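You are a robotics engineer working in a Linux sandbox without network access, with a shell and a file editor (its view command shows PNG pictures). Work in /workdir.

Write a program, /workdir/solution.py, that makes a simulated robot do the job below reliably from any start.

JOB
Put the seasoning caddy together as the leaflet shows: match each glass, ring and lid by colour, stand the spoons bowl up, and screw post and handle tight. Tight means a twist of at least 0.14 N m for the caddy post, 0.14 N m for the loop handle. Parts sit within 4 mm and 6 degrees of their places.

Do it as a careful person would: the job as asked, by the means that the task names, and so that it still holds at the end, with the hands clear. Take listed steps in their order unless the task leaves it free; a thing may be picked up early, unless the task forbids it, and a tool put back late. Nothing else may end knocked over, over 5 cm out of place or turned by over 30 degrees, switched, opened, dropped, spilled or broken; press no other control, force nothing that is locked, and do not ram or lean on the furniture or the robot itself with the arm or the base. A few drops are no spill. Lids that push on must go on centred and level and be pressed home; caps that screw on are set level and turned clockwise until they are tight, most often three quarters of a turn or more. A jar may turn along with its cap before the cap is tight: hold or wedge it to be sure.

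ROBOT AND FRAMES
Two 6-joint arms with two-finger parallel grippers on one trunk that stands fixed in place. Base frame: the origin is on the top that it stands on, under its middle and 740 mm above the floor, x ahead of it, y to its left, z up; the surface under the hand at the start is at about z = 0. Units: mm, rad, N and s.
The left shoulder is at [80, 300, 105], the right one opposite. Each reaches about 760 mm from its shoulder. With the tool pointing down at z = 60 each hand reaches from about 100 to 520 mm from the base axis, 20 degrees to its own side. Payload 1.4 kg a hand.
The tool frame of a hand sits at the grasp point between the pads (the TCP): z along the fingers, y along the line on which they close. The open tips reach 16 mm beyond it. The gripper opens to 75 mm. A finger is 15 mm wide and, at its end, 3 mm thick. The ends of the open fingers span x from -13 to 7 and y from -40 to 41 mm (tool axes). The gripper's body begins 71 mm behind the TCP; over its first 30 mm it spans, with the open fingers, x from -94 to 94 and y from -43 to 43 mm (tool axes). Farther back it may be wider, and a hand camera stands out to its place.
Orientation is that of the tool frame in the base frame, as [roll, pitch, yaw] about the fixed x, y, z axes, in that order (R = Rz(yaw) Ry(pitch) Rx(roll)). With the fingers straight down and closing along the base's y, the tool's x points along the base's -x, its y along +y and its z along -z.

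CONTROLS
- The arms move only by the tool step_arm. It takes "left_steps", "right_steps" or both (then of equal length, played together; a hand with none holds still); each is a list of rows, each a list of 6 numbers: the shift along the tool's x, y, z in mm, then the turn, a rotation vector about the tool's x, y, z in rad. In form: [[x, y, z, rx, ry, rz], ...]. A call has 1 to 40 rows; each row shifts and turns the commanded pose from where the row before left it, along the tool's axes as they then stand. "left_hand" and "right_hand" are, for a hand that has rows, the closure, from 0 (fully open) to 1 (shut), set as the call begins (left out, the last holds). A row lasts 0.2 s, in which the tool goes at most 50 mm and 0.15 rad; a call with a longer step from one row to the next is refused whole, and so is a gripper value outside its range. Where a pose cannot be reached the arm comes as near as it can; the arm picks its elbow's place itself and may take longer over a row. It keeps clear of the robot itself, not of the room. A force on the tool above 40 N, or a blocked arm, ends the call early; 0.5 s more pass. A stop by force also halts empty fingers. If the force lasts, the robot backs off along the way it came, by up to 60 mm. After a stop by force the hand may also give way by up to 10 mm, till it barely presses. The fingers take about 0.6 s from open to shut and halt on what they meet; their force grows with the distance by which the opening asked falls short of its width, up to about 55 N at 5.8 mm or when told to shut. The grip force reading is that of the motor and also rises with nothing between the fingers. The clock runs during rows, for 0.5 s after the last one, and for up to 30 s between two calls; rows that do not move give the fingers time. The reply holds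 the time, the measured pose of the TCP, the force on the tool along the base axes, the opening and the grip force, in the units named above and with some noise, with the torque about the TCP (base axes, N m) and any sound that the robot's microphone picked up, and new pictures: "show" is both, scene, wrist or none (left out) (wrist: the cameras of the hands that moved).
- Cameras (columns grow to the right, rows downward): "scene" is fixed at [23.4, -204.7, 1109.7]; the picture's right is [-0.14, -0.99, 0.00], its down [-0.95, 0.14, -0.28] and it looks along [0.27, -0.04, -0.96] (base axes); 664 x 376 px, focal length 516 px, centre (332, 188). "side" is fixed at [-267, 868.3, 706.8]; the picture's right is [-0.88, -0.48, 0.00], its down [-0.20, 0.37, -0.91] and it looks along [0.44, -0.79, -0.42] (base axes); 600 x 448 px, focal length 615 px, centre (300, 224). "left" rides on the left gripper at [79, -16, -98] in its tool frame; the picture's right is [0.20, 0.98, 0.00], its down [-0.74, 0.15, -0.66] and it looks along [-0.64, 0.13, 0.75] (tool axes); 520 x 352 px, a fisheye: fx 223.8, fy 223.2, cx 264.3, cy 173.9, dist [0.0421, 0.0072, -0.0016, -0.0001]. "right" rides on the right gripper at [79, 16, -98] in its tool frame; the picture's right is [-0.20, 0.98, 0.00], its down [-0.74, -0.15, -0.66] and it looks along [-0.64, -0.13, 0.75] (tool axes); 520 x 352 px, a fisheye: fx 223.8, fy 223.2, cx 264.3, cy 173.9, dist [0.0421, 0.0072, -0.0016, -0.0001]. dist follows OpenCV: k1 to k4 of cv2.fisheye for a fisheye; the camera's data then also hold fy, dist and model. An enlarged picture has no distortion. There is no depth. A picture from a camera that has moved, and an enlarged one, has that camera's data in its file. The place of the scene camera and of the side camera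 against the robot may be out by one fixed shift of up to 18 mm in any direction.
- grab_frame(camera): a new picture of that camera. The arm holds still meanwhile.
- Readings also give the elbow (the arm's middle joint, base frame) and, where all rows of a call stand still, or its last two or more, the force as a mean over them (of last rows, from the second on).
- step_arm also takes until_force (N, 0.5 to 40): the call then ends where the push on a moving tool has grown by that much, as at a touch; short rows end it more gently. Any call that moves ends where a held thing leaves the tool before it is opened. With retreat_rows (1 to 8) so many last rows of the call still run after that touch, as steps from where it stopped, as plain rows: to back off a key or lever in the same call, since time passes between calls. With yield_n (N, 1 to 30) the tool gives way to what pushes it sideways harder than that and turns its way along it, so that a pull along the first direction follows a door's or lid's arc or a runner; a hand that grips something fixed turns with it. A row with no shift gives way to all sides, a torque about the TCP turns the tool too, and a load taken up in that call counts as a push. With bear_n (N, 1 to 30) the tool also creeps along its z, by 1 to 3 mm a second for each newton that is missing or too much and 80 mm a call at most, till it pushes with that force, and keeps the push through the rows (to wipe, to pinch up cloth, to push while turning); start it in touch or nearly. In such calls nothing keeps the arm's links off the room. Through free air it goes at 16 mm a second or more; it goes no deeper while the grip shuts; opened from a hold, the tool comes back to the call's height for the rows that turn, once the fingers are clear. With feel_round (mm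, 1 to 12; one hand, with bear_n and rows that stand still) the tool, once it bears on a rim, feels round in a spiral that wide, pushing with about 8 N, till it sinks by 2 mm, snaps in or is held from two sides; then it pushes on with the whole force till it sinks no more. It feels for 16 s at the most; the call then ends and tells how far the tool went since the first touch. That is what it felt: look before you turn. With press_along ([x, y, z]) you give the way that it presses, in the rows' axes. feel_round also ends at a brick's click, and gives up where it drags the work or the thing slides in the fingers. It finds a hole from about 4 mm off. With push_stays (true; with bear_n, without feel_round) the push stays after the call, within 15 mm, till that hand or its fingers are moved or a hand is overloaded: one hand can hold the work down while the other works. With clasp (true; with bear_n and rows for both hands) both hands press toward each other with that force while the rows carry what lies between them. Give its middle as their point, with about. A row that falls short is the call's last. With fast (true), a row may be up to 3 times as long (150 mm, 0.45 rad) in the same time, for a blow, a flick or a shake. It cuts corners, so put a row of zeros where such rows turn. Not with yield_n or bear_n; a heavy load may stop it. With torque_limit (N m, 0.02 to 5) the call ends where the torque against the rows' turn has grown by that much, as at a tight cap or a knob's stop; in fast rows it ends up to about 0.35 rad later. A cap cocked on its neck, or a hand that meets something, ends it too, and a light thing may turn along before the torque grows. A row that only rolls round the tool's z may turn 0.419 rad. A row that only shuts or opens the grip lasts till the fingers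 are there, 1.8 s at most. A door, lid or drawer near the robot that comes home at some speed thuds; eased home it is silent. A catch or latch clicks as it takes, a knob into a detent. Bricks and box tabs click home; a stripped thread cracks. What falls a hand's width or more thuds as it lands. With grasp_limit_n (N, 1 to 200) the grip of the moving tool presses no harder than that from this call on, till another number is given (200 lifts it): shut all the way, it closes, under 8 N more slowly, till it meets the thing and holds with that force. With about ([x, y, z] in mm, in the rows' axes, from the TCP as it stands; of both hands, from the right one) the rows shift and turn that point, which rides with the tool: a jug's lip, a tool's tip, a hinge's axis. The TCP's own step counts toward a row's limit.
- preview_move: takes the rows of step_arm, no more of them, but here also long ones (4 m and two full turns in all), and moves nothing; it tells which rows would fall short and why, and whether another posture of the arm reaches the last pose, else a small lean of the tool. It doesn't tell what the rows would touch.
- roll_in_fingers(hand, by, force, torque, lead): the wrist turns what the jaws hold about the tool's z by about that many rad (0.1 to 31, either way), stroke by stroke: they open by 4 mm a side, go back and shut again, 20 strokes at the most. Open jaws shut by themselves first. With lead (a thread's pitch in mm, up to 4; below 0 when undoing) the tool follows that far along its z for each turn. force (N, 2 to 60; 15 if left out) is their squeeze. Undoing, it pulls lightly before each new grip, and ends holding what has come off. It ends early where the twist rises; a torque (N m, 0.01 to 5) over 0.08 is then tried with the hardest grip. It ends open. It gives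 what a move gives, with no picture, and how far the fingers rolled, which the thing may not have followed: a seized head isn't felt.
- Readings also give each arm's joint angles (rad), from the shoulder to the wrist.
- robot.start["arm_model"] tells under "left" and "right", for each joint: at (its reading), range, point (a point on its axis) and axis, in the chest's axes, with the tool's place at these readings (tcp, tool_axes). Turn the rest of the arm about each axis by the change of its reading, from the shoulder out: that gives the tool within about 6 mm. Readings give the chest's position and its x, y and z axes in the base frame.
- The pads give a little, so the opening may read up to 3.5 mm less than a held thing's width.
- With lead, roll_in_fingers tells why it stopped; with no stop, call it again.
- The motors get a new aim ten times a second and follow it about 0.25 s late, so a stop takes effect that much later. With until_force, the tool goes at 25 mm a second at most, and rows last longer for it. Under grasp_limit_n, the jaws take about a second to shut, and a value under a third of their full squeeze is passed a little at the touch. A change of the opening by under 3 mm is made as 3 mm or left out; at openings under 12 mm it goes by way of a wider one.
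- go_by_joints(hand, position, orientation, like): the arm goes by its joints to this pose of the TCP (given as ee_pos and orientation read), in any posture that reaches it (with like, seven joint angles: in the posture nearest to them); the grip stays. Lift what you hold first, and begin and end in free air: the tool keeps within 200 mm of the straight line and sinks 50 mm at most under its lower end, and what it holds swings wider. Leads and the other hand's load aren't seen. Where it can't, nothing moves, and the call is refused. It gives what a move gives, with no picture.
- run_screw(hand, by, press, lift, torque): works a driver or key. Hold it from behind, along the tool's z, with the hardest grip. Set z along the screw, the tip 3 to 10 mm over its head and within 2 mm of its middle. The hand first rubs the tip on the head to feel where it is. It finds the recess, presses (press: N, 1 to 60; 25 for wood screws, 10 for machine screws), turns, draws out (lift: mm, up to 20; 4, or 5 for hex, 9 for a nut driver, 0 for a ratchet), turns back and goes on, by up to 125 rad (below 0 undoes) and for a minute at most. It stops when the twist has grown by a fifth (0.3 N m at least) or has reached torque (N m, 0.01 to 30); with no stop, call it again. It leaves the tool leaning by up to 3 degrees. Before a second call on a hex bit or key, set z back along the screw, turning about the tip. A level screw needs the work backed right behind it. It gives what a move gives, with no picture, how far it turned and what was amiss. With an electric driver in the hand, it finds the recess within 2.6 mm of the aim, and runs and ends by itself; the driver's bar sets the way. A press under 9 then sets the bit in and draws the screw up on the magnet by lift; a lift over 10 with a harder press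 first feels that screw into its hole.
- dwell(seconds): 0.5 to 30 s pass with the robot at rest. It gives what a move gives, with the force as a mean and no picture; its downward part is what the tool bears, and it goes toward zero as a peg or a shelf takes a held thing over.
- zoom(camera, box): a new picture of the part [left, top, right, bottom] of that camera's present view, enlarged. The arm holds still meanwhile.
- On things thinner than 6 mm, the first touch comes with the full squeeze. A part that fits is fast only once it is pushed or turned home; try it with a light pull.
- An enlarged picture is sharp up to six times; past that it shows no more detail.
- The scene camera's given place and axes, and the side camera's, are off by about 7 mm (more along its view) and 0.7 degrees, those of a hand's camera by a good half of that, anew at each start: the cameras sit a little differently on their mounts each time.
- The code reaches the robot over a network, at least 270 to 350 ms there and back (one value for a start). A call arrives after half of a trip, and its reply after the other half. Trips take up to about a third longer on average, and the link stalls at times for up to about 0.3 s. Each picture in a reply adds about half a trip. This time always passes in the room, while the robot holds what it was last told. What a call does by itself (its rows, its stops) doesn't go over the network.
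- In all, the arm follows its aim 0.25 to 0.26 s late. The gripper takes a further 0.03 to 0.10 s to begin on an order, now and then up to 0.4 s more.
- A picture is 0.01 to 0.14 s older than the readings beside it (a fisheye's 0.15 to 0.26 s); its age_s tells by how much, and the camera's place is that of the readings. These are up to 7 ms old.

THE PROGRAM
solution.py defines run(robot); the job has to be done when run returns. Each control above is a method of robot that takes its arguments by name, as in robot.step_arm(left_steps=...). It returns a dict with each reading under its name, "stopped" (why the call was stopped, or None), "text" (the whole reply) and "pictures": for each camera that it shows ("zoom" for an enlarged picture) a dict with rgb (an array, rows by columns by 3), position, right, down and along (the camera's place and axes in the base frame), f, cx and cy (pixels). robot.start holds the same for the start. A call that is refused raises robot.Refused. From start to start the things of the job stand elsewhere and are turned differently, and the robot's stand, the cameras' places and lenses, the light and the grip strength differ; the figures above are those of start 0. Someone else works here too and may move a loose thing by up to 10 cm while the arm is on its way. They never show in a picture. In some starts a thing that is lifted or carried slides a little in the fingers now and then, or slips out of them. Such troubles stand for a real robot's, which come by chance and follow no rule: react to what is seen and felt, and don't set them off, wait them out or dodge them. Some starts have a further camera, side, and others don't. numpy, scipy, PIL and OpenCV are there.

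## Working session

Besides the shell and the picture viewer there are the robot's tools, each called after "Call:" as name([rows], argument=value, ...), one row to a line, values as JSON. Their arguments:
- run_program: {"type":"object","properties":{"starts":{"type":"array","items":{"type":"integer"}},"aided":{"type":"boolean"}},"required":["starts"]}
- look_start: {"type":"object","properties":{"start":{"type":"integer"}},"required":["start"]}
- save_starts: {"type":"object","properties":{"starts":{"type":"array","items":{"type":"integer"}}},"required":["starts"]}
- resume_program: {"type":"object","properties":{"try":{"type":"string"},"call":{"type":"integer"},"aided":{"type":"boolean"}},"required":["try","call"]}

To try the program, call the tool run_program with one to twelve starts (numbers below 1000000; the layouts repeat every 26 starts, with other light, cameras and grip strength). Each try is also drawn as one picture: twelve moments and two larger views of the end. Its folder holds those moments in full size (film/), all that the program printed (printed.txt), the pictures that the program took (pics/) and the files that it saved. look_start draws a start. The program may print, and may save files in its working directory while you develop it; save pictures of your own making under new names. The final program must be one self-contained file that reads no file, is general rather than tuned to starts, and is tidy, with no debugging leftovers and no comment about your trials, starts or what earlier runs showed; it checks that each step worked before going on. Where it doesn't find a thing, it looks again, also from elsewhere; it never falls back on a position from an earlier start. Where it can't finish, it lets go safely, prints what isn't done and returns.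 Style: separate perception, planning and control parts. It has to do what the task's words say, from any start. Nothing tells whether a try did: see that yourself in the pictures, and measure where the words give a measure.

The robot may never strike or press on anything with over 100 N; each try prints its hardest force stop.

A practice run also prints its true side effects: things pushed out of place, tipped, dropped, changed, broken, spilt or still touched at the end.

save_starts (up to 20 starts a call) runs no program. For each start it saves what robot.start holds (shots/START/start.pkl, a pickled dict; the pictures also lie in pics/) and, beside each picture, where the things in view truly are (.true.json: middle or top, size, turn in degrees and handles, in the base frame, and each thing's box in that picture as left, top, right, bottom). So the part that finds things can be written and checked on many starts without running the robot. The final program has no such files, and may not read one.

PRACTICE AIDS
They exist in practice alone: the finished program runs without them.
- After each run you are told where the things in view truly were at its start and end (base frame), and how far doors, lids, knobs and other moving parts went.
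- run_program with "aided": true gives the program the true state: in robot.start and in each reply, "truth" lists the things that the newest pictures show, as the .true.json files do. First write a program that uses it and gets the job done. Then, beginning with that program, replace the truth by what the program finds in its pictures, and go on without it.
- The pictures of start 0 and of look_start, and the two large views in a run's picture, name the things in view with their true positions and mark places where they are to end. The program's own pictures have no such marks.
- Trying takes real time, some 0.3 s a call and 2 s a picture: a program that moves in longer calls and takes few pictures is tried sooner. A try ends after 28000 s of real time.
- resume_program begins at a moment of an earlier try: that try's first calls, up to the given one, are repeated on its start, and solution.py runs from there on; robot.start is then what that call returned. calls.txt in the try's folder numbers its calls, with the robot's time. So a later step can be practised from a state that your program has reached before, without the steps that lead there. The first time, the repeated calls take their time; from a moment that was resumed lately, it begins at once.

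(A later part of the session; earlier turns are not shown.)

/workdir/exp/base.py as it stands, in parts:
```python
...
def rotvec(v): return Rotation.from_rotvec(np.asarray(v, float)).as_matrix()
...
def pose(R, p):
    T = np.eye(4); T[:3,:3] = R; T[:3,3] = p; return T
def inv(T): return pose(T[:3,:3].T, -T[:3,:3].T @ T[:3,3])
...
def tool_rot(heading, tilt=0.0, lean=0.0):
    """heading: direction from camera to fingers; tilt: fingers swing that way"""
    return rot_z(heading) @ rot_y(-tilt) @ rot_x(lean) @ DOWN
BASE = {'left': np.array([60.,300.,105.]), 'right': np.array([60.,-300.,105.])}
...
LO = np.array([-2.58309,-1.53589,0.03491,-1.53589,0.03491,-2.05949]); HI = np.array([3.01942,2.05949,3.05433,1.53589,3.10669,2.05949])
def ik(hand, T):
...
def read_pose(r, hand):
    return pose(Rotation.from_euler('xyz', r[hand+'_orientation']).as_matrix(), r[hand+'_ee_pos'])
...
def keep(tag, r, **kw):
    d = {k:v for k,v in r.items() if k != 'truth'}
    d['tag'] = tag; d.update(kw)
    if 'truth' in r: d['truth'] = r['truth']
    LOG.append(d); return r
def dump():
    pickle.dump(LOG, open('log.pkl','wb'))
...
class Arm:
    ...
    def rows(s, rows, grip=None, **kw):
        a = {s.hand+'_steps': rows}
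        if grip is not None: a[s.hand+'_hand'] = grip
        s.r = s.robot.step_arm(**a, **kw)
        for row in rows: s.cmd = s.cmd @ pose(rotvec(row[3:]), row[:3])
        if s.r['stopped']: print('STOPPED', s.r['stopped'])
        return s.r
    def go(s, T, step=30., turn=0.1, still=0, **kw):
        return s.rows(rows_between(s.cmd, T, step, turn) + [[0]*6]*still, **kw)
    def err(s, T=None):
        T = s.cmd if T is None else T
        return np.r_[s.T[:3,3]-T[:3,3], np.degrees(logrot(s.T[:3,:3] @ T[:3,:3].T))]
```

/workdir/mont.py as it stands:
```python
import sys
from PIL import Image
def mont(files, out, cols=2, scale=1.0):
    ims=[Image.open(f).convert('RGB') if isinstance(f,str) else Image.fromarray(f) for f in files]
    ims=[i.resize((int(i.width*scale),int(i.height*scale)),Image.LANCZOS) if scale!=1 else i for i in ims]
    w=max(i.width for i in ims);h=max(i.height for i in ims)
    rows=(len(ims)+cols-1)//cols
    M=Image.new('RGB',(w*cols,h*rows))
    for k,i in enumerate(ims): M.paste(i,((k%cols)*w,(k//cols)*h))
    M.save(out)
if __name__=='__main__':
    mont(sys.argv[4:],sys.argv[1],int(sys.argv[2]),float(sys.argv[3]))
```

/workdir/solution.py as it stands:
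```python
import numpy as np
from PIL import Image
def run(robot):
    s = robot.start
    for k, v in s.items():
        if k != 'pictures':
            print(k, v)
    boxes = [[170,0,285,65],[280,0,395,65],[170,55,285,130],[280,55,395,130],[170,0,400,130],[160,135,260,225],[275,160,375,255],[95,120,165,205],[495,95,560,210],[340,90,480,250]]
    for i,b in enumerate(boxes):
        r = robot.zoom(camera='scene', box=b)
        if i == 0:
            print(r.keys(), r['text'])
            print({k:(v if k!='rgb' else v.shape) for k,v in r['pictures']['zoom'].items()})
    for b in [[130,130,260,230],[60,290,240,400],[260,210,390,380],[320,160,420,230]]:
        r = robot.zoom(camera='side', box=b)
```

```bash
cd /workdir; cat > exp/e1.py <<'EOF'
def run(robot):
    keep('start', robot.start)
    L = Arm(robot, 'left')
    r = L.rows([[0]*6]*2); print('zero', L.err(), r['text'])
    r = L.rows([[0,0,-10,0,0,0]]*3); print('up30', L.err())
    def P(x,y,z,tilt=20,dh=0,lean=0):
        h = math.atan2(y-300,x-60)+math.radians(dh)
        return pose(tool_rot(h, math.radians(tilt), math.radians(lean)), [x,y,z])
    L.go(P(380,290,190)); print('a', L.err())
    T = P(405,66,130)
    L.go(P(405,66,190)); print('b', L.err())
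    L.go(T); print('c', L.err(), L.r['left_contact_force'])
    L.rows([[0]*6]*3); print('c still', L.err(), L.r['left_contact_force'])
    for i in range(5):
        e = L.err(T)
        C = L.cmd.copy(); C[:3,3] -= e[:3]; C[:3,:3] = rotvec(-np.radians(e[3:])) @ C[:3,:3]
        L.go(C); print('corr', L.err(T), 'vs cmd', L.err(), L.r['left_contact_force'], L.r['clock'])
    keep('f', robot.grab_frame(camera='left'), q=L.r)
    for box in ([130,40,390,216],[173,60,346,177],[217,100,304,159],[0,0,260,176]):
        r = keep('z', robot.zoom(camera='left', box=box), box=box)
        print(box, r['text'], {k:(v if k!='rgb' else v.shape) for k,v in r['pictures']['zoom'].items()})
    for ax in range(3):
        for sgn in (1,-1):
            for i in range(8):
                C = L.cmd.copy(); C[ax,3] += sgn*1.5
                L.go(C); print('ax',ax,sgn, L.err(T), 'cmd', L.cmd[:3,3]-T[:3,3], L.r['left_contact_force'])
    dump()
EOF
cat exp/base.py exp/e1.py > solution.py
```

```text
(no output)
```

Call:
run_program(starts=[0])

```text
start 0: the program ran to its end; ended at 68 s after 64 calls; force stops 0; side effects: none; picture: runs/003_start0/film.png
truly, at the start (base frame, mm): caddy foot middle [305.0, -187.0, 40.0], turned -81.0 degrees; chilli flakes glass middle [455.0, -298.0, 38.0], turned -88.0 degrees; red lid middle [505.0, -460.0, 15.0], turned -60.0 degrees; seasoning spoon middle [267.0, -598.0, 63.0], turned -95.0 degrees; sugar glass middle [331.0, -341.0, 38.0], turned -76.0 degrees; white lid middle [386.0, -477.0, 15.0], turned -60.0 degrees; seasoning spoon middle [324.0, -624.0, 63.0], turned -111.0 degrees; fish sauce glass middle [144.0, -87.0, 38.0], turned -96.0 degrees; yellow lid middle [114.0, 22.0, 15.0], turned -107.0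 degrees; seasoning spoon middle [381.0, -644.0, 63.0], turned -111.0 degrees; vinegar glass middle [228.0, -355.0, 38.0], turned -103.0 degrees; green lid middle [296.0, -481.0, 15.0], turned -80.0 degrees; seasoning spoon middle [437.0, -665.0, 63.0], turned -110.0 degrees; ring frame middle [405.0, 66.0, 26.0], turned -92.0 degrees; caddy post middle [419.0, 220.0, 44.0], turned -85.0 degrees; loop handle middle [513.0, 229.0, 51.0], turned -85.0 degrees
truly, at the end (base frame, mm): caddy foot middle [305.0, -187.0, 40.0], turned -81.0 degrees; chilli flakes glass middle [455.0, -298.0, 38.0], turned -88.0 degrees; red lid middle [505.0, -460.0, 15.0], turned -60.0 degrees; seasoning spoon middle [267.0, -598.0, 63.0], turned -95.0 degrees; sugar glass middle [331.0, -341.0, 38.0], turned -76.0 degrees; white lid middle [386.0, -477.0, 15.0], turned -60.0 degrees; seasoning spoon middle [324.0, -624.0, 63.0], turned -111.0 degrees; fish sauce glass middle [144.0, -87.0, 38.0], turned -96.0 degrees; yellow lid middle [114.0, 22.0, 15.0], turned -107.0 degrees; seasoning spoon middle [381.0, -644.0, 63.0], turned -111.0 degrees; vinegar glass middle [228.0, -355.0, 38.0], turned -103.0 degrees; green lid middle [296.0, -481.0, 15.0], turned -80.0 degrees; seasoning spoon middle [437.0, -665.0, 63.0], turned -110.0 degrees; ring frame middle [405.0, 66.0, 26.0], turned -92.0 degrees; caddy post middle [419.0, 220.0, 44.0], turned -85.0 degrees; loop handle middle [513.0, 229.0, 51.0], turned -85.0 degrees
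3, 0.1, 0.1]
ax 1 1 [ 1.9   2.8  -0.9   0.14  0.25  0.01] cmd [0.7 2.6 3. ] [1.1, -1.0, 0.3]
ax 1 1 [ 1.    3.5  -0.8   0.14  0.25  0.01] cmd [0.7 4.1 3. ] [1.9, 0.1, 0.6]
ax 1 1 [ 1.    4.4  -0.6   0.14  0.25  0.01] cmd [0.7 5.6 3. ] [1.2, -1.2, 0.3]
ax 1 1 [ 1.1   6.   -0.3   0.23  0.19  0.05] cmd [0.7 7.1 3. ] [0.9, -2.4, 0.6]
ax 1 1 [ 1.3   7.9  -0.3   0.17  0.1   0.05] cmd [0.7 8.6 3. ] [1.7, -1.0, 0.9]
ax 1 1 [-0.1   8.9  -0.7   0.23  0.19  0.11] cmd [ 0.7 10.1  3. ] [2.0, -1.3, -0.3]
ax 1 -1 [-0.1   8.8  -0.8   0.23  0.19  0.11] cmd [0.7 8.6 3. ] [0.7, -0.7, -0.7]
ax 1 -1 [-0.2   8.5  -0.8   0.23  0.19  0.11] cmd [0.7 7.1 3. ] [-1.0, 0.7, -1.2]
ax 1 -1 [ 0.1   7.1   0.5   0.14  0.05 -0.12] cmd [0.7 5.6 3. ] [0.5, -1.2, -0.3]
ax 1 -1 [ 0.4   6.7   1.1   0.01 -0.14 -0.12] cmd [0.7 4.1 3. ] [-0.3, 0.3, -0.1]
ax 1 -1 [ 0.6   4.9   2.7  -0.09 -0.28 -0.23] cmd [0.7 2.6 3. ] [-0.6, 0.7, 0.2]
ax 1 -1 [ 1.1   3.4   3.5  -0.25 -0.52 -0.23] cmd [0.7 1.1 3. ] [-1.0, 1.2, -0.7]
ax 1 -1 [ 0.4   1.9   3.8  -0.3  -0.48 -0.26] cmd [ 0.7 -0.4  3. ] [-1.4, 0.4, -0.9]
ax 1 -1 [ 0.8  -0.2   4.3  -0.46 -0.52 -0.3 ] cmd [ 0.7 -1.9  3. ] [-0.4, 1.1, 0.0]
ax 2 1 [ 0.9  -0.2   5.9  -0.52 -0.61 -0.3 ] cmd [ 0.7 -1.9  4.5] [-1.4, 1.7, -0.5]
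ax 2 1 [ 0.1  -0.2   6.1  -0.42 -0.47 -0.24] cmd [ 0.7 -1.9  6. ] [-0.9, 0.5, -0.8]
ax 2 1 [ 1.3  -0.7   8.9  -0.52 -0.61 -0.3 ] cmd [ 0.7 -1.9  7.5] [-0.1, 0.2, -0.8]
ax 2 1 [ 1.   -0.9  10.   -0.46 -0.52 -0.3 ] cmd [ 0.7 -1.9  9. ] [-2.9, 1.4, -1.0]
ax 2 1 [ 0.9  -0.8  12.1  -0.52 -0.61 -0.3 ] cmd [ 0.7 -1.9 10.5] [-0.4, 0.4, -1.1]
ax 2 1 [ 0.7  -0.5  12.1  -0.49 -0.56 -0.18] cmd [ 0.7 -1.9 12. ] [-1.6, 1.0, -0.2]
ax 2 1 [ 0.5  -0.4  13.7  -0.42 -0.47 -0.18] cmd [ 0.7 -1.9 13.5] [-1.9, 0.2, -1.3]
ax 2 1 [ 0.2   0.1  15.   -0.42 -0.47 -0.18] cmd [ 0.7 -1.9 15. ] [-1.6, 1.2, -0.6]
ax 2 -1 [ 0.2   0.1  15.   -0.42 -0.47 -0.18] cmd [ 0.7 -1.9 13.5] [0.6, 0.3, -0.3]
ax 2 -1 [ 0.   -0.2  15.   -0.46 -0.52 -0.3 ] cmd [ 0.7 -1.9 12. ] [1.1, 0.2, 0.7]
ax 2 -1 [ 0.7  -0.6  13.9  -0.46 -0.52 -0.18] cmd [ 0.7 -1.9 10.5] [-0.9, 0.8, -0.2]
ax 2 -1 [ 1.1  -0.7  13.1  -0.52 -0.61 -0.18] cmd [ 0.7 -1.9  9. ] [0.0, 0.0, 0.2]
ax 2 -1 [ 1.1  -0.8  11.4  -0.52 -0.61 -0.18] cmd [ 0.7 -1.9  7.5] [0.2, -1.0, -0.1]
ax 2 -1 [ 1.2  -0.9  10.4  -0.52 -0.61 -0.3 ] cmd [ 0.7 -1.9  6. ] [-0.3, -0.8, 0.8]
ax 2 -1 [ 0.5  -0.7   7.2  -0.36 -0.37 -0.3 ] cmd [ 0.7 -1.9  4.5] [0.0, -0.5, 0.6]
ax 2 -1 [ 1.1  -0.8   6.3  -0.42 -0.47 -0.18] cmd [ 0.7 -1.9  3. ] [0.0, 0.2, 0.4]
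```

```bash
cd /workdir; cat runs/003_start0/printed.txt | cut -c1-420 | head -75; ls runs/003_start0; P=runs/003_start0/pics; ls $P; python3 mont.py tmp/a.png 3 1.2 $P/*_left.png $P/*zoom.png
```

```text
zero [ 0.  -0.2  0.   0.   0.   0. ] clock: 1.1
left_ee_pos: [394.5, 295.6, 115.6]
left_orientation: [-3.136, -0.026, -3.14]
left_contact_force: [0.4, 0.7, -0.6]
left_mean force: [0.07, 0.06, -0.09]
left_wrist_torque: [-0.01, 0.02, -0.03]
left_opening: 75.0
left_finger_force: 0.1
left_joint angles: [0.009, 0.442, 0.0, 1.326, 1.401, 1.564, 0.01]
left_elbow: [193.1, 298.9, 343.9]
right_ee_pos: [186.1, -623.7, 123.4]
right_orientation: [-3.129, -0.002, 3.14]
right_contact_force: [0.7, 0.2, 0.7]
right_mean force: [0.05, -0.04, 0.06]
right_wrist_torque: [0.03, 0.02, 0.01]
right_opening: 75.0
right_finger_force: 0.0
right_joint angles: [-1.084, 0.354, 0.0, 1.414, 1.365, 1.578, -1.082]
right_elbow: [112.1, -398.1, 353.1]
left joints allow a turn about the tool's z of: [2.094, -2.094]
chest position: [-0.1, 0.0, 105.1]
chest axes: [[1.0, 0.0, 0.0], [0.0, 1.0, 0.0], [0.0, 0.0, 1.0]]
up30 [-1.48  0.13  0.51  0.06 -0.29 -0.  ]
a [ 1.1   0.7   0.8  -0.29  0.41  0.39]
b [-0.4   2.6   2.4  -0.2  -0.14  0.79]
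c [ 0.8   0.1  -1.7   0.28  0.37  0.37] [1.9, -0.9, 1.0]
c still [ 0.9   0.6  -1.5   0.28  0.37  0.43] [1.6, -0.7, 0.9]
corr [-0.5   0.8  -1.3   0.09  0.08 -0.02] vs cmd [ 0.4   1.4  -2.8   0.37  0.45  0.41] [1.4, -1.1, 1.1] 10.4
corr [-0.6   0.7  -1.4   0.09  0.08 -0.02] vs cmd [-0.2   2.1  -4.2   0.46  0.53  0.39] [0.4, -0.7, 0.1] 11.5
corr [-0.3  -0.1   0.6  -0.02  0.02 -0.1 ] vs cmd [-0.5   2.   -3.6   0.44  0.55  0.28] [-0.3, 0.6, -0.4] 12.5
corr [-0.2  -0.1   0.6  -0.04 -0.1  -0.03] vs cmd [-0.7   1.9  -3.    0.39  0.45  0.26] [-0.3, -0.5, -0.1] 13.6
corr [-0.2  -0.1   0.7  -0.04 -0.1  -0.03] vs cmd [-0.9   1.8  -2.3   0.35  0.35  0.23] [0.2, 0.4, -0.7] 14.6
[130, 40, 390, 216] 1.59 times; it has an f, cx and cy of its own {'position': array([306.4, 112.6, 196.1]), 'right': array([ 0.39,  0.92, -0.07]), 'down': array([ 0.47, -0.14,  0.87]), 'along': array([ 0.79, -0.38, -0.49]), 'f': 355.3, 'cx': 270.6, 'cy': 357.3, 'age_s': 0.201, 'rgb': (520, 520, 3)}
[173, 60, 346, 177] 2.64 times; it has an f, cx and cy of its own {'position': array([306.4, 112.6, 196.1]), 'right': array([ 0.39,  0.92, -0.07]), 'down': array([ 0.47, -0.14,  0.87]), 'along': array([ 0.79, -0.38, -0.49]), 'f': 591.5, 'cx': 275.8, 'cy': 427.9, 'age_s': 0.188, 'rgb': (520, 520, 3)}
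[217, 100, 304, 159] 5.72 times; it has an f, cx and cy of its own {'position': array([306.4, 112.6, 196.1]), 'right': array([ 0.39,  0.92, -0.07]), 'down': array([ 0.47, -0.14,  0.87]), 'along': array([ 0.79, -0.38, -0.49]), 'f': 1279.3, 'cx': 283.2, 'cy': 524.4, 'age_s': 0.185, 'rgb': (520, 520, 3)}
[0, 0, 260, 176] 1.08 times; it has an f, cx and cy of its own {'position': array([306.4, 112.6, 196.2]), 'right': array([ 0.39,  0.92, -0.07]), 'down': array([ 0.47, -0.14,  0.87]), 'along': array([ 0.79, -0.38, -0.49]), 'f': 240.6, 'cx': 515.9, 'cy': 515.9, 'age_s': 0.196, 'rgb': (520, 520, 3)}
ax 0 1 [ 0.1  -0.1   0.7   0.01 -0.14 -0.12] cmd [ 2.2 -1.9  3. ] [-1.2, 0.1, -1.4]
ax 0 1 [ 3.1  -0.8   5.3  -0.38 -0.71 -0.12] cmd [ 3.7 -1.9  3. ] [-1.3, 0.0, -0.5]
ax 0 1 [ 3.5  -1.    4.5  -0.38 -0.71 -0.12] cmd [ 5.2 -1.9  3. ] [-0.3, 1.8, -0.3]
ax 0 1 [ 6.   -2.1   5.3  -0.31 -0.61 -0.12] cmd [ 6.7 -1.9  3. ] [-1.4, 0.8, -2.2]
ax 0 1 [ 7.1  -2.3   5.6  -0.38 -0.71 -0.12] cmd [ 8.2 -1.9  3. ] [-0.5, 0.7, -0.4]
ax 0 1 [ 8.2  -3.    5.3  -0.38 -0.71 -0.12] cmd [ 9.7 -1.9  3. ] [-1.1, 0.7, -1.3]
ax 0 1 [10.4  -3.3   5.8  -0.38 -0.71 -0.  ] cmd [11.2 -1.9  3. ] [-3.0, 1.7, -1.0]
ax 0 1 [11.6  -3.1   5.4  -0.38 -0.71  0.05] cmd [12.7 -1.9  3. ] [-1.1, 0.8, -1.8]
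ax 0 -1 [11.5  -3.    5.4  -0.38 -0.71  0.05] cmd [11.2 -1.9  3. ] [-0.4, -0.1, 0.2]
ax 0 -1 [11.1  -3.3   5.3  -0.38 -0.71 -0.  ] cmd [ 9.7 -1.9  3. ] [0.6, -0.3, -0.4]
ax 0 -1 [ 9.2  -2.7   3.3  -0.09 -0.28 -0.  ] cmd [ 8.2 -1.9  3. ] [0.9, -0.6, 0.6]
ax 0 -1 [ 8.4  -2.1   1.6   0.01 -0.14 -0.06] cmd [ 6.7 -1.9  3. ] [1.3, -1.9, 0.5]
ax 0 -1 [ 6.1  -1.2  -0.8   0.23  0.19 -0.12] cmd [ 5.2 -1.9  3. ] [0.8, -1.3, -0.6]
ax 0 -1 [ 4.8  -0.9  -0.7   0.23  0.19 -0.12] cmd [ 3.7 -1.9  3. ] [1.3, -0.7, 0.7]
ax 0 -1 [ 4.   -0.9  -0.3   0.23  0.19 -0.12] cmd [ 2.2 -1.9  3. ] [1.8, -1.4, 1.2]
ax 0 -1 [ 2.4  -0.1  -0.5   0.23  0.19 -0.12] cmd [ 0.7 -1.9  3. ] [1.0, -0.6, 0.2]
ax 1 1 [ 2.4   0.1  -0.4   0.23  0.19 -0.12] cmd [ 0.7 -0.4  3. ] [1.5, -0.3, 0.9]
ax 1 1 [ 1.5   2.1  -0.8   0.14  0.25 -0.04] cmd [0.7 1.1 3. ] [-0.3, 0.1, 0.1]
ax 1 1 [ 1.9   2.8  -0.9   0.14  0.25  0.01] cmd [0.7 2.6 3. ] [1.1, -1.0, 0.3]
ax 1 1 [ 1.    3.5  -0.8   0.14  0.25  0.01] cmd [0.7 4.1 3. ] [1.9, 0.1, 0.6]
ax 1 1 [ 1.    4.4  -0.6   0.14  0.25  0.01] cmd [0.7 5.6 3. ] [1.2, -1.2, 0.3]
ax 1 1 [ 1.1   6.   -0.3   0.23  0.19  0.05] cmd [0.7 7.1 3. ] [0.9, -2.4, 0.6]
ax 1 1 [ 1.3   7.9  -0.3   0.17  0.1   0.05] cmd [0.7 8.6 3. ] [1.7, -1.0, 0.9]
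ax 1 1 [-0.1   8.9  -0.7   0.23  0.19  0.11] cmd [ 0.7 10.1  3. ] [2.0, -1.3, -0.3]
ax 1 -1 [-0.1   8.8  -0.8   0.23  0.19  0.11] cmd [0.7 8.6 3. ] [0.7, -0.7, -0.7]
ax 1 -1 [-0.2   8.5  -0.8   0.23  0.19  0.11] cmd [0.7 7.1 3. ] [-1.0, 0.7, -1.2]
ax 1 -1 [ 0.1   7.1   0.5   0.14  0.05 -0.12] cmd [0.7 5.6 3. ] [0.5, -1.2, -0.3]
ax 1 -1 [ 0.4   6.7   1.1   0.01 -0.14 -0.12] cmd [0.7 4.1 3. ] [-0.3, 0.3, -0.1]
ax 1 -1 [ 0.6   4.9   2.7  -0.09 -0.28 -0.23] cmd [0.7 2.6 3. ] [-0.6, 0.7, 0.2]
ax 1 -1 [ 1.1   3.4   3.5  -0.25 -0.52 -0.23] cmd [0.7 1.1 3. ] [-1.0, 1.2, -0.7]
ax 1 -1 [ 0.4   1.9   3.8  -0.3  -0.48 -0.26] cmd [ 0.7 -0.4  3. ] [-1.4, 0.4, -0.9]
ax 1 -1 [ 0.8  -0.2   4.3  -0.46 -0.52 -0.3 ] cmd [ 0.7 -1.9  3. ] [-0.4, 1.1, 0.0]
ax 2 1 [ 0.9  -0.2   5.9  -0.52 -0.61 -0.3 ] cmd [ 0.7 -1.9  4.5] [-1.4, 1.7, -0.5]
ax 2 1 [ 0.1  -0.2   6.1  -0.42 -0.47 -0.24] cmd [ 0.7 -1.9  6. ] [-0.9, 0.5, -0.8]
ax 2 1 [ 1.3  -0.7   8.9  -0.52 -0.61 -0.3 ] cmd [ 0.7 -1.9  7.5] [-0.1, 0.2, -0.8]
ax 2 1 [ 1.   -0.9  10.   -0.46 -0.52 -0.3 ] cmd [ 0.7 -1.9  9. ] [-2.9, 1.4, -1.0]
ax 2 1 [ 0.9  -0.8  12.1  -0.52 -0.61 -0.3 ] cmd [ 0.7 -1.9 10.5] [-0.4, 0.4, -1.1]
ax 2 1 [ 0.7  -0.5  12.1  -0.49 -0.56 -0.18] cmd [ 0.7 -1.9 12. ] [-1.6, 1.0, -0.2]
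ax 2 1 [ 0.5  -0.4  13.7  -0.42 -0.47 -0.18] cmd [ 0.7 -1.9 13.5] [-1.9, 0.2, -1.3]
calls.txt
film
film.png
log.pkl
pics
printed.txt
solution.py
000_left.json
000_left.png
000_right.json
000_right.png
000_scene.json
000_scene.png
000_side.json
000_side.png
014_left.json
014_left.png
015_zoom.json
015_zoom.png
016_zoom.json
016_zoom.png
017_zoom.json
017_zoom.png
018_zoom.json
018_zoom.png
```

View /workdir/tmp/a.png

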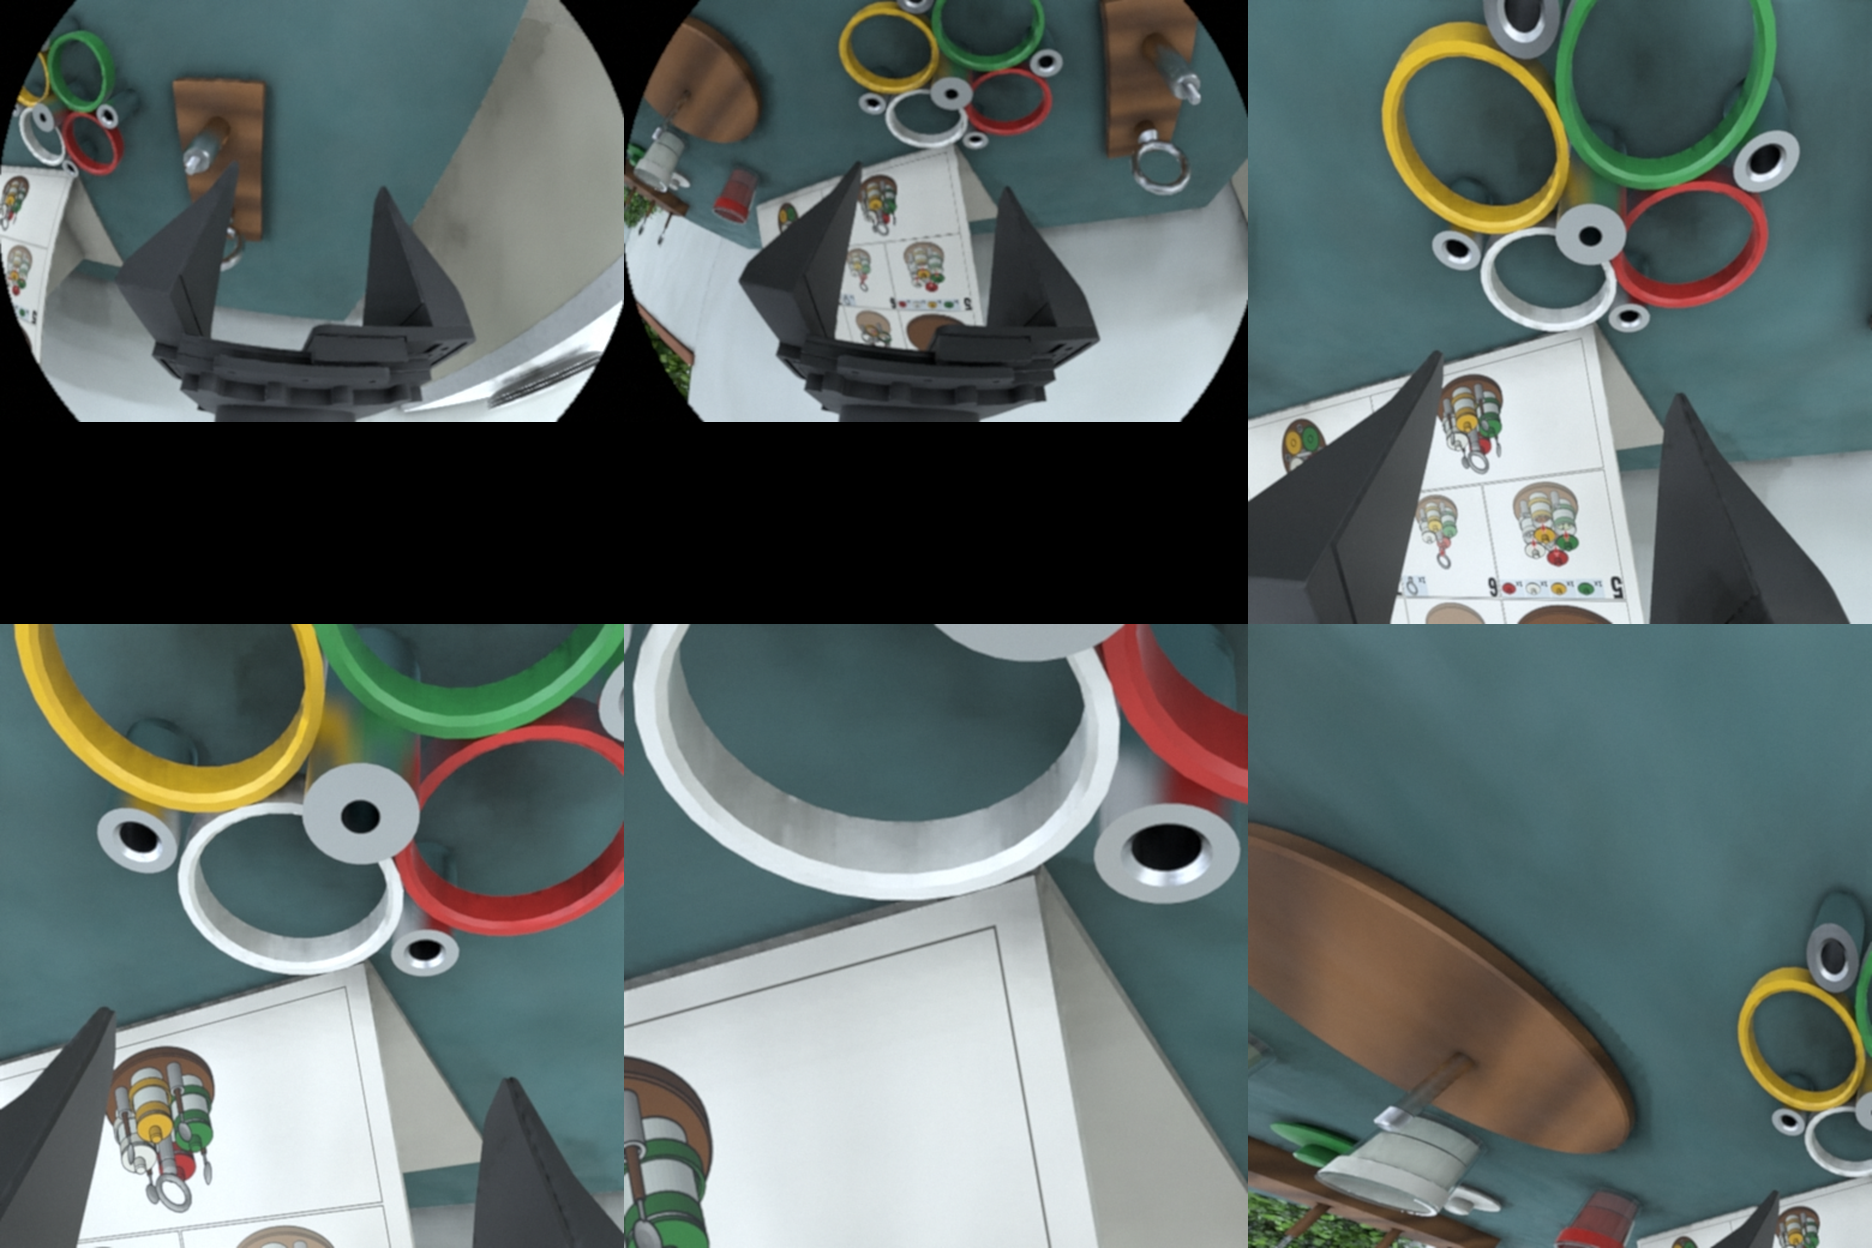

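```bash
cd /workdir; cat >> exp/base.py <<'EOF'
class Cam:
    def __init__(s, p):
        s.rgb = p['rgb']; R = np.array([p['right'], p['down'], p['along']], float).T
        u, _, vt = np.linalg.svd(R); s.T = pose(u @ vt, p['position'])
        s.f, s.fy, s.cx, s.cy, s.dist = p['f'], p.get('fy', p['f']), p['cx'], p['cy'], p.get('dist')
    def pix(s, P):
        P = np.asarray(P, float)
        if s.dist is None:
            z = np.maximum(P[...,2], 1e-3)
            return np.stack([s.f*P[...,0]/z + s.cx, s.fy*P[...,1]/z + s.cy], -1)
        r = np.hypot(P[...,0], P[...,1]) + 1e-9; t = np.arctan2(r, P[...,2]); k = s.dist
        d = t*(1+k[0]*t**2+k[1]*t**4+k[2]*t**6+k[3]*t**8)/r
        return np.stack([s.f*P[...,0]*d + s.cx, s.fy*P[...,1]*d + s.cy], -1)
    def project(s, P, T=None):
        T = s.T if T is None else T
        return s.pix((np.asarray(P, float) - T[:3,3]) @ T[:3,:3])
def truth(r, name):
    return [t for t in r['truth'] if name in t['name']]
def hand_cam(robot, arm):
    c = Cam(robot.start['pictures'][arm.hand])
    c.T = arm.T @ inv(read_pose(robot.start, arm.hand)) @ c.T
    return c
def zoom_at(robot, cam, name, p, rad, tag, **kw):
    d = np.linalg.norm(np.array(p)-cam.T[:3,3]); u = cam.project(p); h = max(cam.f*rad/d, 20)
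    H, W = cam.rgb.shape[:2]
    box = [int(np.clip(v,0,m)) for v,m in zip((u[0]-h,u[1]-h,u[0]+h,u[1]+h),(W,H,W,H))]
    try:
        return keep(tag, robot.zoom(camera=name, box=box), box=box, cam=name, **kw)
    except robot.Refused as e:
        print('refused', tag, box, e)
def P(hand, p, tilt=20, dh=0, lean=0, back=0):
    h = math.atan2(p[1]-BASE[hand][1], p[0]-60)+math.radians(dh)
    return pose(tool_rot(h, math.radians(tilt), math.radians(lean)), np.array(p,float)+back*np.array([math.cos(h),math.sin(h),0]))
def mintilt(hand, p, dh=0, lean=0, lo=0):
    for t in range(lo, 80):
        q, d = ik(hand, P(hand, p, t, dh, lean))
        if q is not None and d < 500 and (q > LO+0.05).all() and (q < HI-0.05).all(): return t
EOF
cat > exp/e2.py <<'EOF'
def run(robot):
    s = keep('start', robot.start)
    L = Arm(robot, 'left'); R = Arm(robot, 'right')
    for A in (L, R):
        p = A.T[:3,3].copy(); A.go(pose(A.T[:3,:3], p+[0,0,30])); A.go(P(A.hand, p+[0,0,90], 25))
    R.go(P('right', [200,-560,220], 25))
    rng = np.random.default_rng(1)
    def view(A, target, rad, tag, up, tilt, dh=0, lean=0, ahead=0):
        h = math.atan2(target[1]-BASE[A.hand][1], target[0]-60)+math.radians(dh)
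        p = np.array([target[0]+ahead*math.cos(h), target[1]+ahead*math.sin(h), up])
        tilt = mintilt(A.hand, p, dh, lean, tilt)
        if tilt is None: return
        T = P(A.hand, p, tilt, dh, lean)
        if np.linalg.norm(T[:2,3]-A.cmd[:2,3]) > 90:
            for w in (A.cmd[:3,3], p):
                w = np.array([w[0], w[1], 190.]); A.go(P(A.hand, w, mintilt(A.hand, w, lo=20)))
        A.go(T, still=1)
        zoom_at(robot, hand_cam(robot, A), A.hand, target, rad, tag, read={k:v for k,v in A.r.items() if k not in('truth','pictures')}, cmd=A.cmd.copy())
    fr = np.array(truth(s,'ring frame')[0]['centre'])+[0,0,10]
    for k in range(22):
        view(L, fr, 85, 'frame', rng.uniform(110,160), int(rng.uniform(0,35)), rng.uniform(-50,50), rng.uniform(-8,8), rng.uniform(-50,-10))
    for up in (110,100,90,80,70,80,90,100,110):
        view(L, fr, 85, 'frame', up, 15, 0, 0, 0)
    for n, rad in (('caddy post',45),('loop handle',55),('fish',55),('yellow lid',45)):
        t = truth(s,n)
        if not t: continue
        c = np.array(t[0]['centre'])
        for dh, tilt, up in ((0,5,2*c[2]+45),(25,20,2*c[2]+40)):
            view(L, c, rad, n, max(up,105), tilt, dh, 0, -15)
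    ft = np.array(truth(s,'foot')[0]['centre'])
    view(L, ft, 100, 'foot', 140, 20, 0, 0, -20)
    w = np.array([250,150,220.]); L.go(P('left', w, 25)); L.go(P('left',[200,520,220],25))
    R.go(P('right', [330,-330,220], 25))
    for k in range(14):
        view(R, ft-[0,0,20], 100, 'foot', rng.uniform(125,165), int(rng.uniform(0,30)), rng.uniform(-40,40), rng.uniform(-8,8), rng.uniform(-40,0))
    for n, rad in (('vinegar',55),('sugar',55),('chilli',55),('red lid',45),('white lid',45),('green lid',45)):
        t = truth(s,n)
        if not t: continue
        c = np.array(t[0]['centre'])
        view(R, c, rad, n, 120, 10, 0, 0, -15)
    for t in truth(s,'spoon')[::2]:
        view(R, np.array(t['centre'])+[0,0,15], 60, 'spoon', 165, 20, 20, 0, -15)
    R.go(P('right', [200,-560,220], 25))
    keep('scene', robot.grab_frame(camera='scene'))
    dump()
EOF
cat exp/base.py exp/e2.py > solution.py
```

```text
(no output)
```

Call:
run_program(starts=[0,7], aided=true)

```text
start 0: the program ran to its end; ended at 226 s after 162 calls; force stops 0; side effects: none; picture: runs/004_start0/film.png
truly, at the start (base frame, mm): caddy foot middle [305.0, -187.0, 40.0], turned -81.0 degrees; chilli flakes glass middle [455.0, -298.0, 38.0], turned -88.0 degrees; red lid middle [505.0, -460.0, 15.0], turned -60.0 degrees; seasoning spoon middle [267.0, -598.0, 63.0], turned -95.0 degrees; sugar glass middle [331.0, -341.0, 38.0], turned -76.0 degrees; white lid middle [386.0, -477.0, 15.0], turned -60.0 degrees; seasoning spoon middle [324.0, -624.0, 63.0], turned -111.0 degrees; fish sauce glass middle [144.0, -87.0, 38.0], turned -96.0 degrees; yellow lid middle [114.0, 22.0, 15.0], turned -107.0 degrees; seasoning spoon middle [381.0, -644.0, 63.0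], turned -111.0 degrees; vinegar glass middle [228.0, -355.0, 38.0], turned -103.0 degrees; green lid middle [296.0, -481.0, 15.0], turned -80.0 degrees; seasoning spoon middle [437.0, -665.0, 63.0], turned -110.0 degrees; ring frame middle [405.0, 66.0, 26.0], turned -92.0 degrees; caddy post middle [419.0, 220.0, 44.0], turned -85.0 degrees; loop handle middle [513.0, 229.0, 51.0], turned -85.0 degrees
truly, at the end (base frame, mm): caddy foot middle [305.0, -187.0, 40.0], turned -81.0 degrees; chilli flakes glass middle [455.0, -298.0, 38.0], turned -88.0 degrees; red lid middle [505.0, -460.0, 15.0], turned -60.0 degrees; seasoning spoon middle [267.0, -598.0, 63.0], turned -95.0 degrees; sugar glass middle [331.0, -341.0, 38.0], turned -76.0 degrees; white lid middle [386.0, -477.0, 15.0], turned -60.0 degrees; seasoning spoon middle [324.0, -624.0, 63.0], turned -111.0 degrees; fish sauce glass middle [144.0, -87.0, 38.0], turned -96.0 degrees; yellow lid middle [114.0, 22.0, 15.0], turned -107.0 degrees; seasoning spoon middle [381.0, -644.0, 63.0], turned -111.0 degrees; vinegar glass middle [228.0, -355.0, 38.0], turned -103.0 degrees; green lid middle [296.0, -481.0, 15.0], turned -80.0 degrees; seasoning spoon middle [437.0, -665.0, 63.0], turned -110.0 degrees; ring frame middle [405.0, 66.0, 26.0], turned -92.0 degrees; caddy post middle [419.0, 220.0, 44.0], turned -85.0 degrees; loop handle middle [513.0, 229.0, 51.0], turned -85.0 degrees

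start 7: the program ran to its end; ended at 239 s after 162 calls; force stops 0; side effects: none; picture: runs/004_start7/film.png
truly, at the start (base frame, mm): caddy foot middle [385.0, 10.0, 40.0], turned -66.0 degrees; chilli flakes glass middle [433.0, -193.0, 38.0], turned -116.0 degrees; red lid middle [532.0, -281.0, 15.0], turned -86.0 degrees; seasoning spoon middle [257.0, -428.0, 63.0], turned -72.0 degrees; sugar glass middle [298.0, -191.0, 38.0], turned -74.0 degrees; white lid middle [406.0, -279.0, 15.0], turned -90.0 degrees; seasoning spoon middle [314.0, -409.0, 63.0], turned -72.0 degrees; fish sauce glass middle [155.0, 82.0, 38.0], turned -117.0 degrees; yellow lid middle [194.0, 294.0, 15.0], turned -70.0 degrees; seasoning spoon middle [371.0, -390.0, 63.0], turned -72.0 degrees; vinegar glass middle [191.0, -160.0, 38.0], turned -119.0 degrees; green lid middle [180.0, -273.0, 15.0], turned -83.0 degrees; seasoning spoon middle [428.0, -371.0, 63.0], turned -72.0 degrees; ring frame middle [399.0, 240.0, 26.0], turned -87.0 degrees; caddy post middle [373.0, 395.0, 44.0], turned -89.0 degrees; loop handle middle [468.0, 397.0, 51.0], turned -89.0 degrees
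truly, at the end (base frame, mm): caddy foot middle [385.0, 10.0, 40.0], turned -66.0 degrees; chilli flakes glass middle [433.0, -193.0, 38.0], turned -116.0 degrees; red lid middle [532.0, -281.0, 15.0], turned -86.0 degrees; seasoning spoon middle [257.0, -428.0, 63.0], turned -72.0 degrees; sugar glass middle [298.0, -191.0, 38.0], turned -74.0 degrees; white lid middle [406.0, -279.0, 15.0], turned -90.0 degrees; seasoning spoon middle [314.0, -409.0, 63.0], turned -72.0 degrees; fish sauce glass middle [155.0, 82.0, 38.0], turned -117.0 degrees; yellow lid middle [194.0, 294.0, 15.0], turned -70.0 degrees; seasoning spoon middle [371.0, -390.0, 63.0], turned -72.0 degrees; vinegar glass middle [191.0, -160.0, 38.0], turned -119.0 degrees; green lid middle [180.0, -273.0, 15.0], turned -83.0 degrees; seasoning spoon middle [428.0, -371.0, 63.0], turned -72.0 degrees; ring frame middle [399.0, 240.0, 26.0], turned -87.0 degrees; caddy post middle [373.0, 395.0, 44.0], turned -89.0 degrees; loop handle middle [468.0, 397.0, 51.0], turned -89.0 degrees
```

```bash
cd /workdir; ls runs
```

```text
002_start0
003_start0
004_start0
004_start7
```

```bash
cd /workdir; cat > lg.py <<'EOF'
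exec(open('/workdir/exp/base.py').read())
from mont import mont
def load(run): return pickle.load(open(f'/workdir/runs/{run}/log.pkl','rb'))
EOF
python3 - <<'EOF'
exec(open('lg.py').read())
L=load('004_start0')
print([ (i,d['tag']) for i,d in enumerate(L)])
ims=[d['pictures']['zoom']['rgb'] for d in L if d['tag'] not in('start','scene','frame','foot')]
mont(ims,'tmp/a.png',4,0.9)
L7=load('004_start7')
ims=[d['pictures']['zoom']['rgb'] for d in L if d['tag'] in('frame',)][:4]+[d['pictures']['zoom']['rgb'] for d in L7 if d['tag'] in('frame',)][:4]+[d['pictures']['zoom']['rgb'] for d in L if d['tag'] in('foot',)][:2]+[d['pictures']['zoom']['rgb'] for d in L7 if d['tag'] in('foot',)][:2]
mont(ims,'tmp/b.png',4,0.8)
EOF
```

```text
[(0, 'start'), (1, 'frame'), (2, 'frame'), (3, 'frame'), (4, 'frame'), (5, 'frame'), (6, 'frame'), (7, 'frame'), (8, 'frame'), (9, 'frame'), (10, 'frame'), (11, 'frame'), (12, 'frame'), (13, 'frame'), (14, 'frame'), (15, 'frame'), (16, 'frame'), (17, 'frame'), (18, 'frame'), (19, 'frame'), (20, 'frame'), (21, 'frame'), (22, 'frame'), (23, 'frame'), (24, 'frame'), (25, 'frame'), (26, 'frame'), (27, 'frame'), (28, 'frame'), (29, 'frame'), (30, 'frame'), (31, 'frame'), (32, 'caddy post'), (33, 'caddy post'), (34, 'loop handle'), (35, 'loop handle'), (36, 'fish'), (37, 'fish'), (38, 'yellow lid'), (39, 'yellow lid'), (40, 'foot'), (41, 'foot'), (42, 'foot'), (43, 'foot'), (44, 'foot'), (45, 'foot'), (46, 'foot'), (47, 'foot'), (48, 'foot'), (49, 'foot'), (50, 'foot'), (51, 'foot'), (52, 'foot'), (53, 'foot'), (54, 'foot'), (55, 'vinegar'), (56, 'sugar'), (57, 'chilli'), (58, 'red lid'), (59, 'white lid'), (60, 'green lid'), (61, 'spoon'), (62, 'spoon'), (63, 'scene')]
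```

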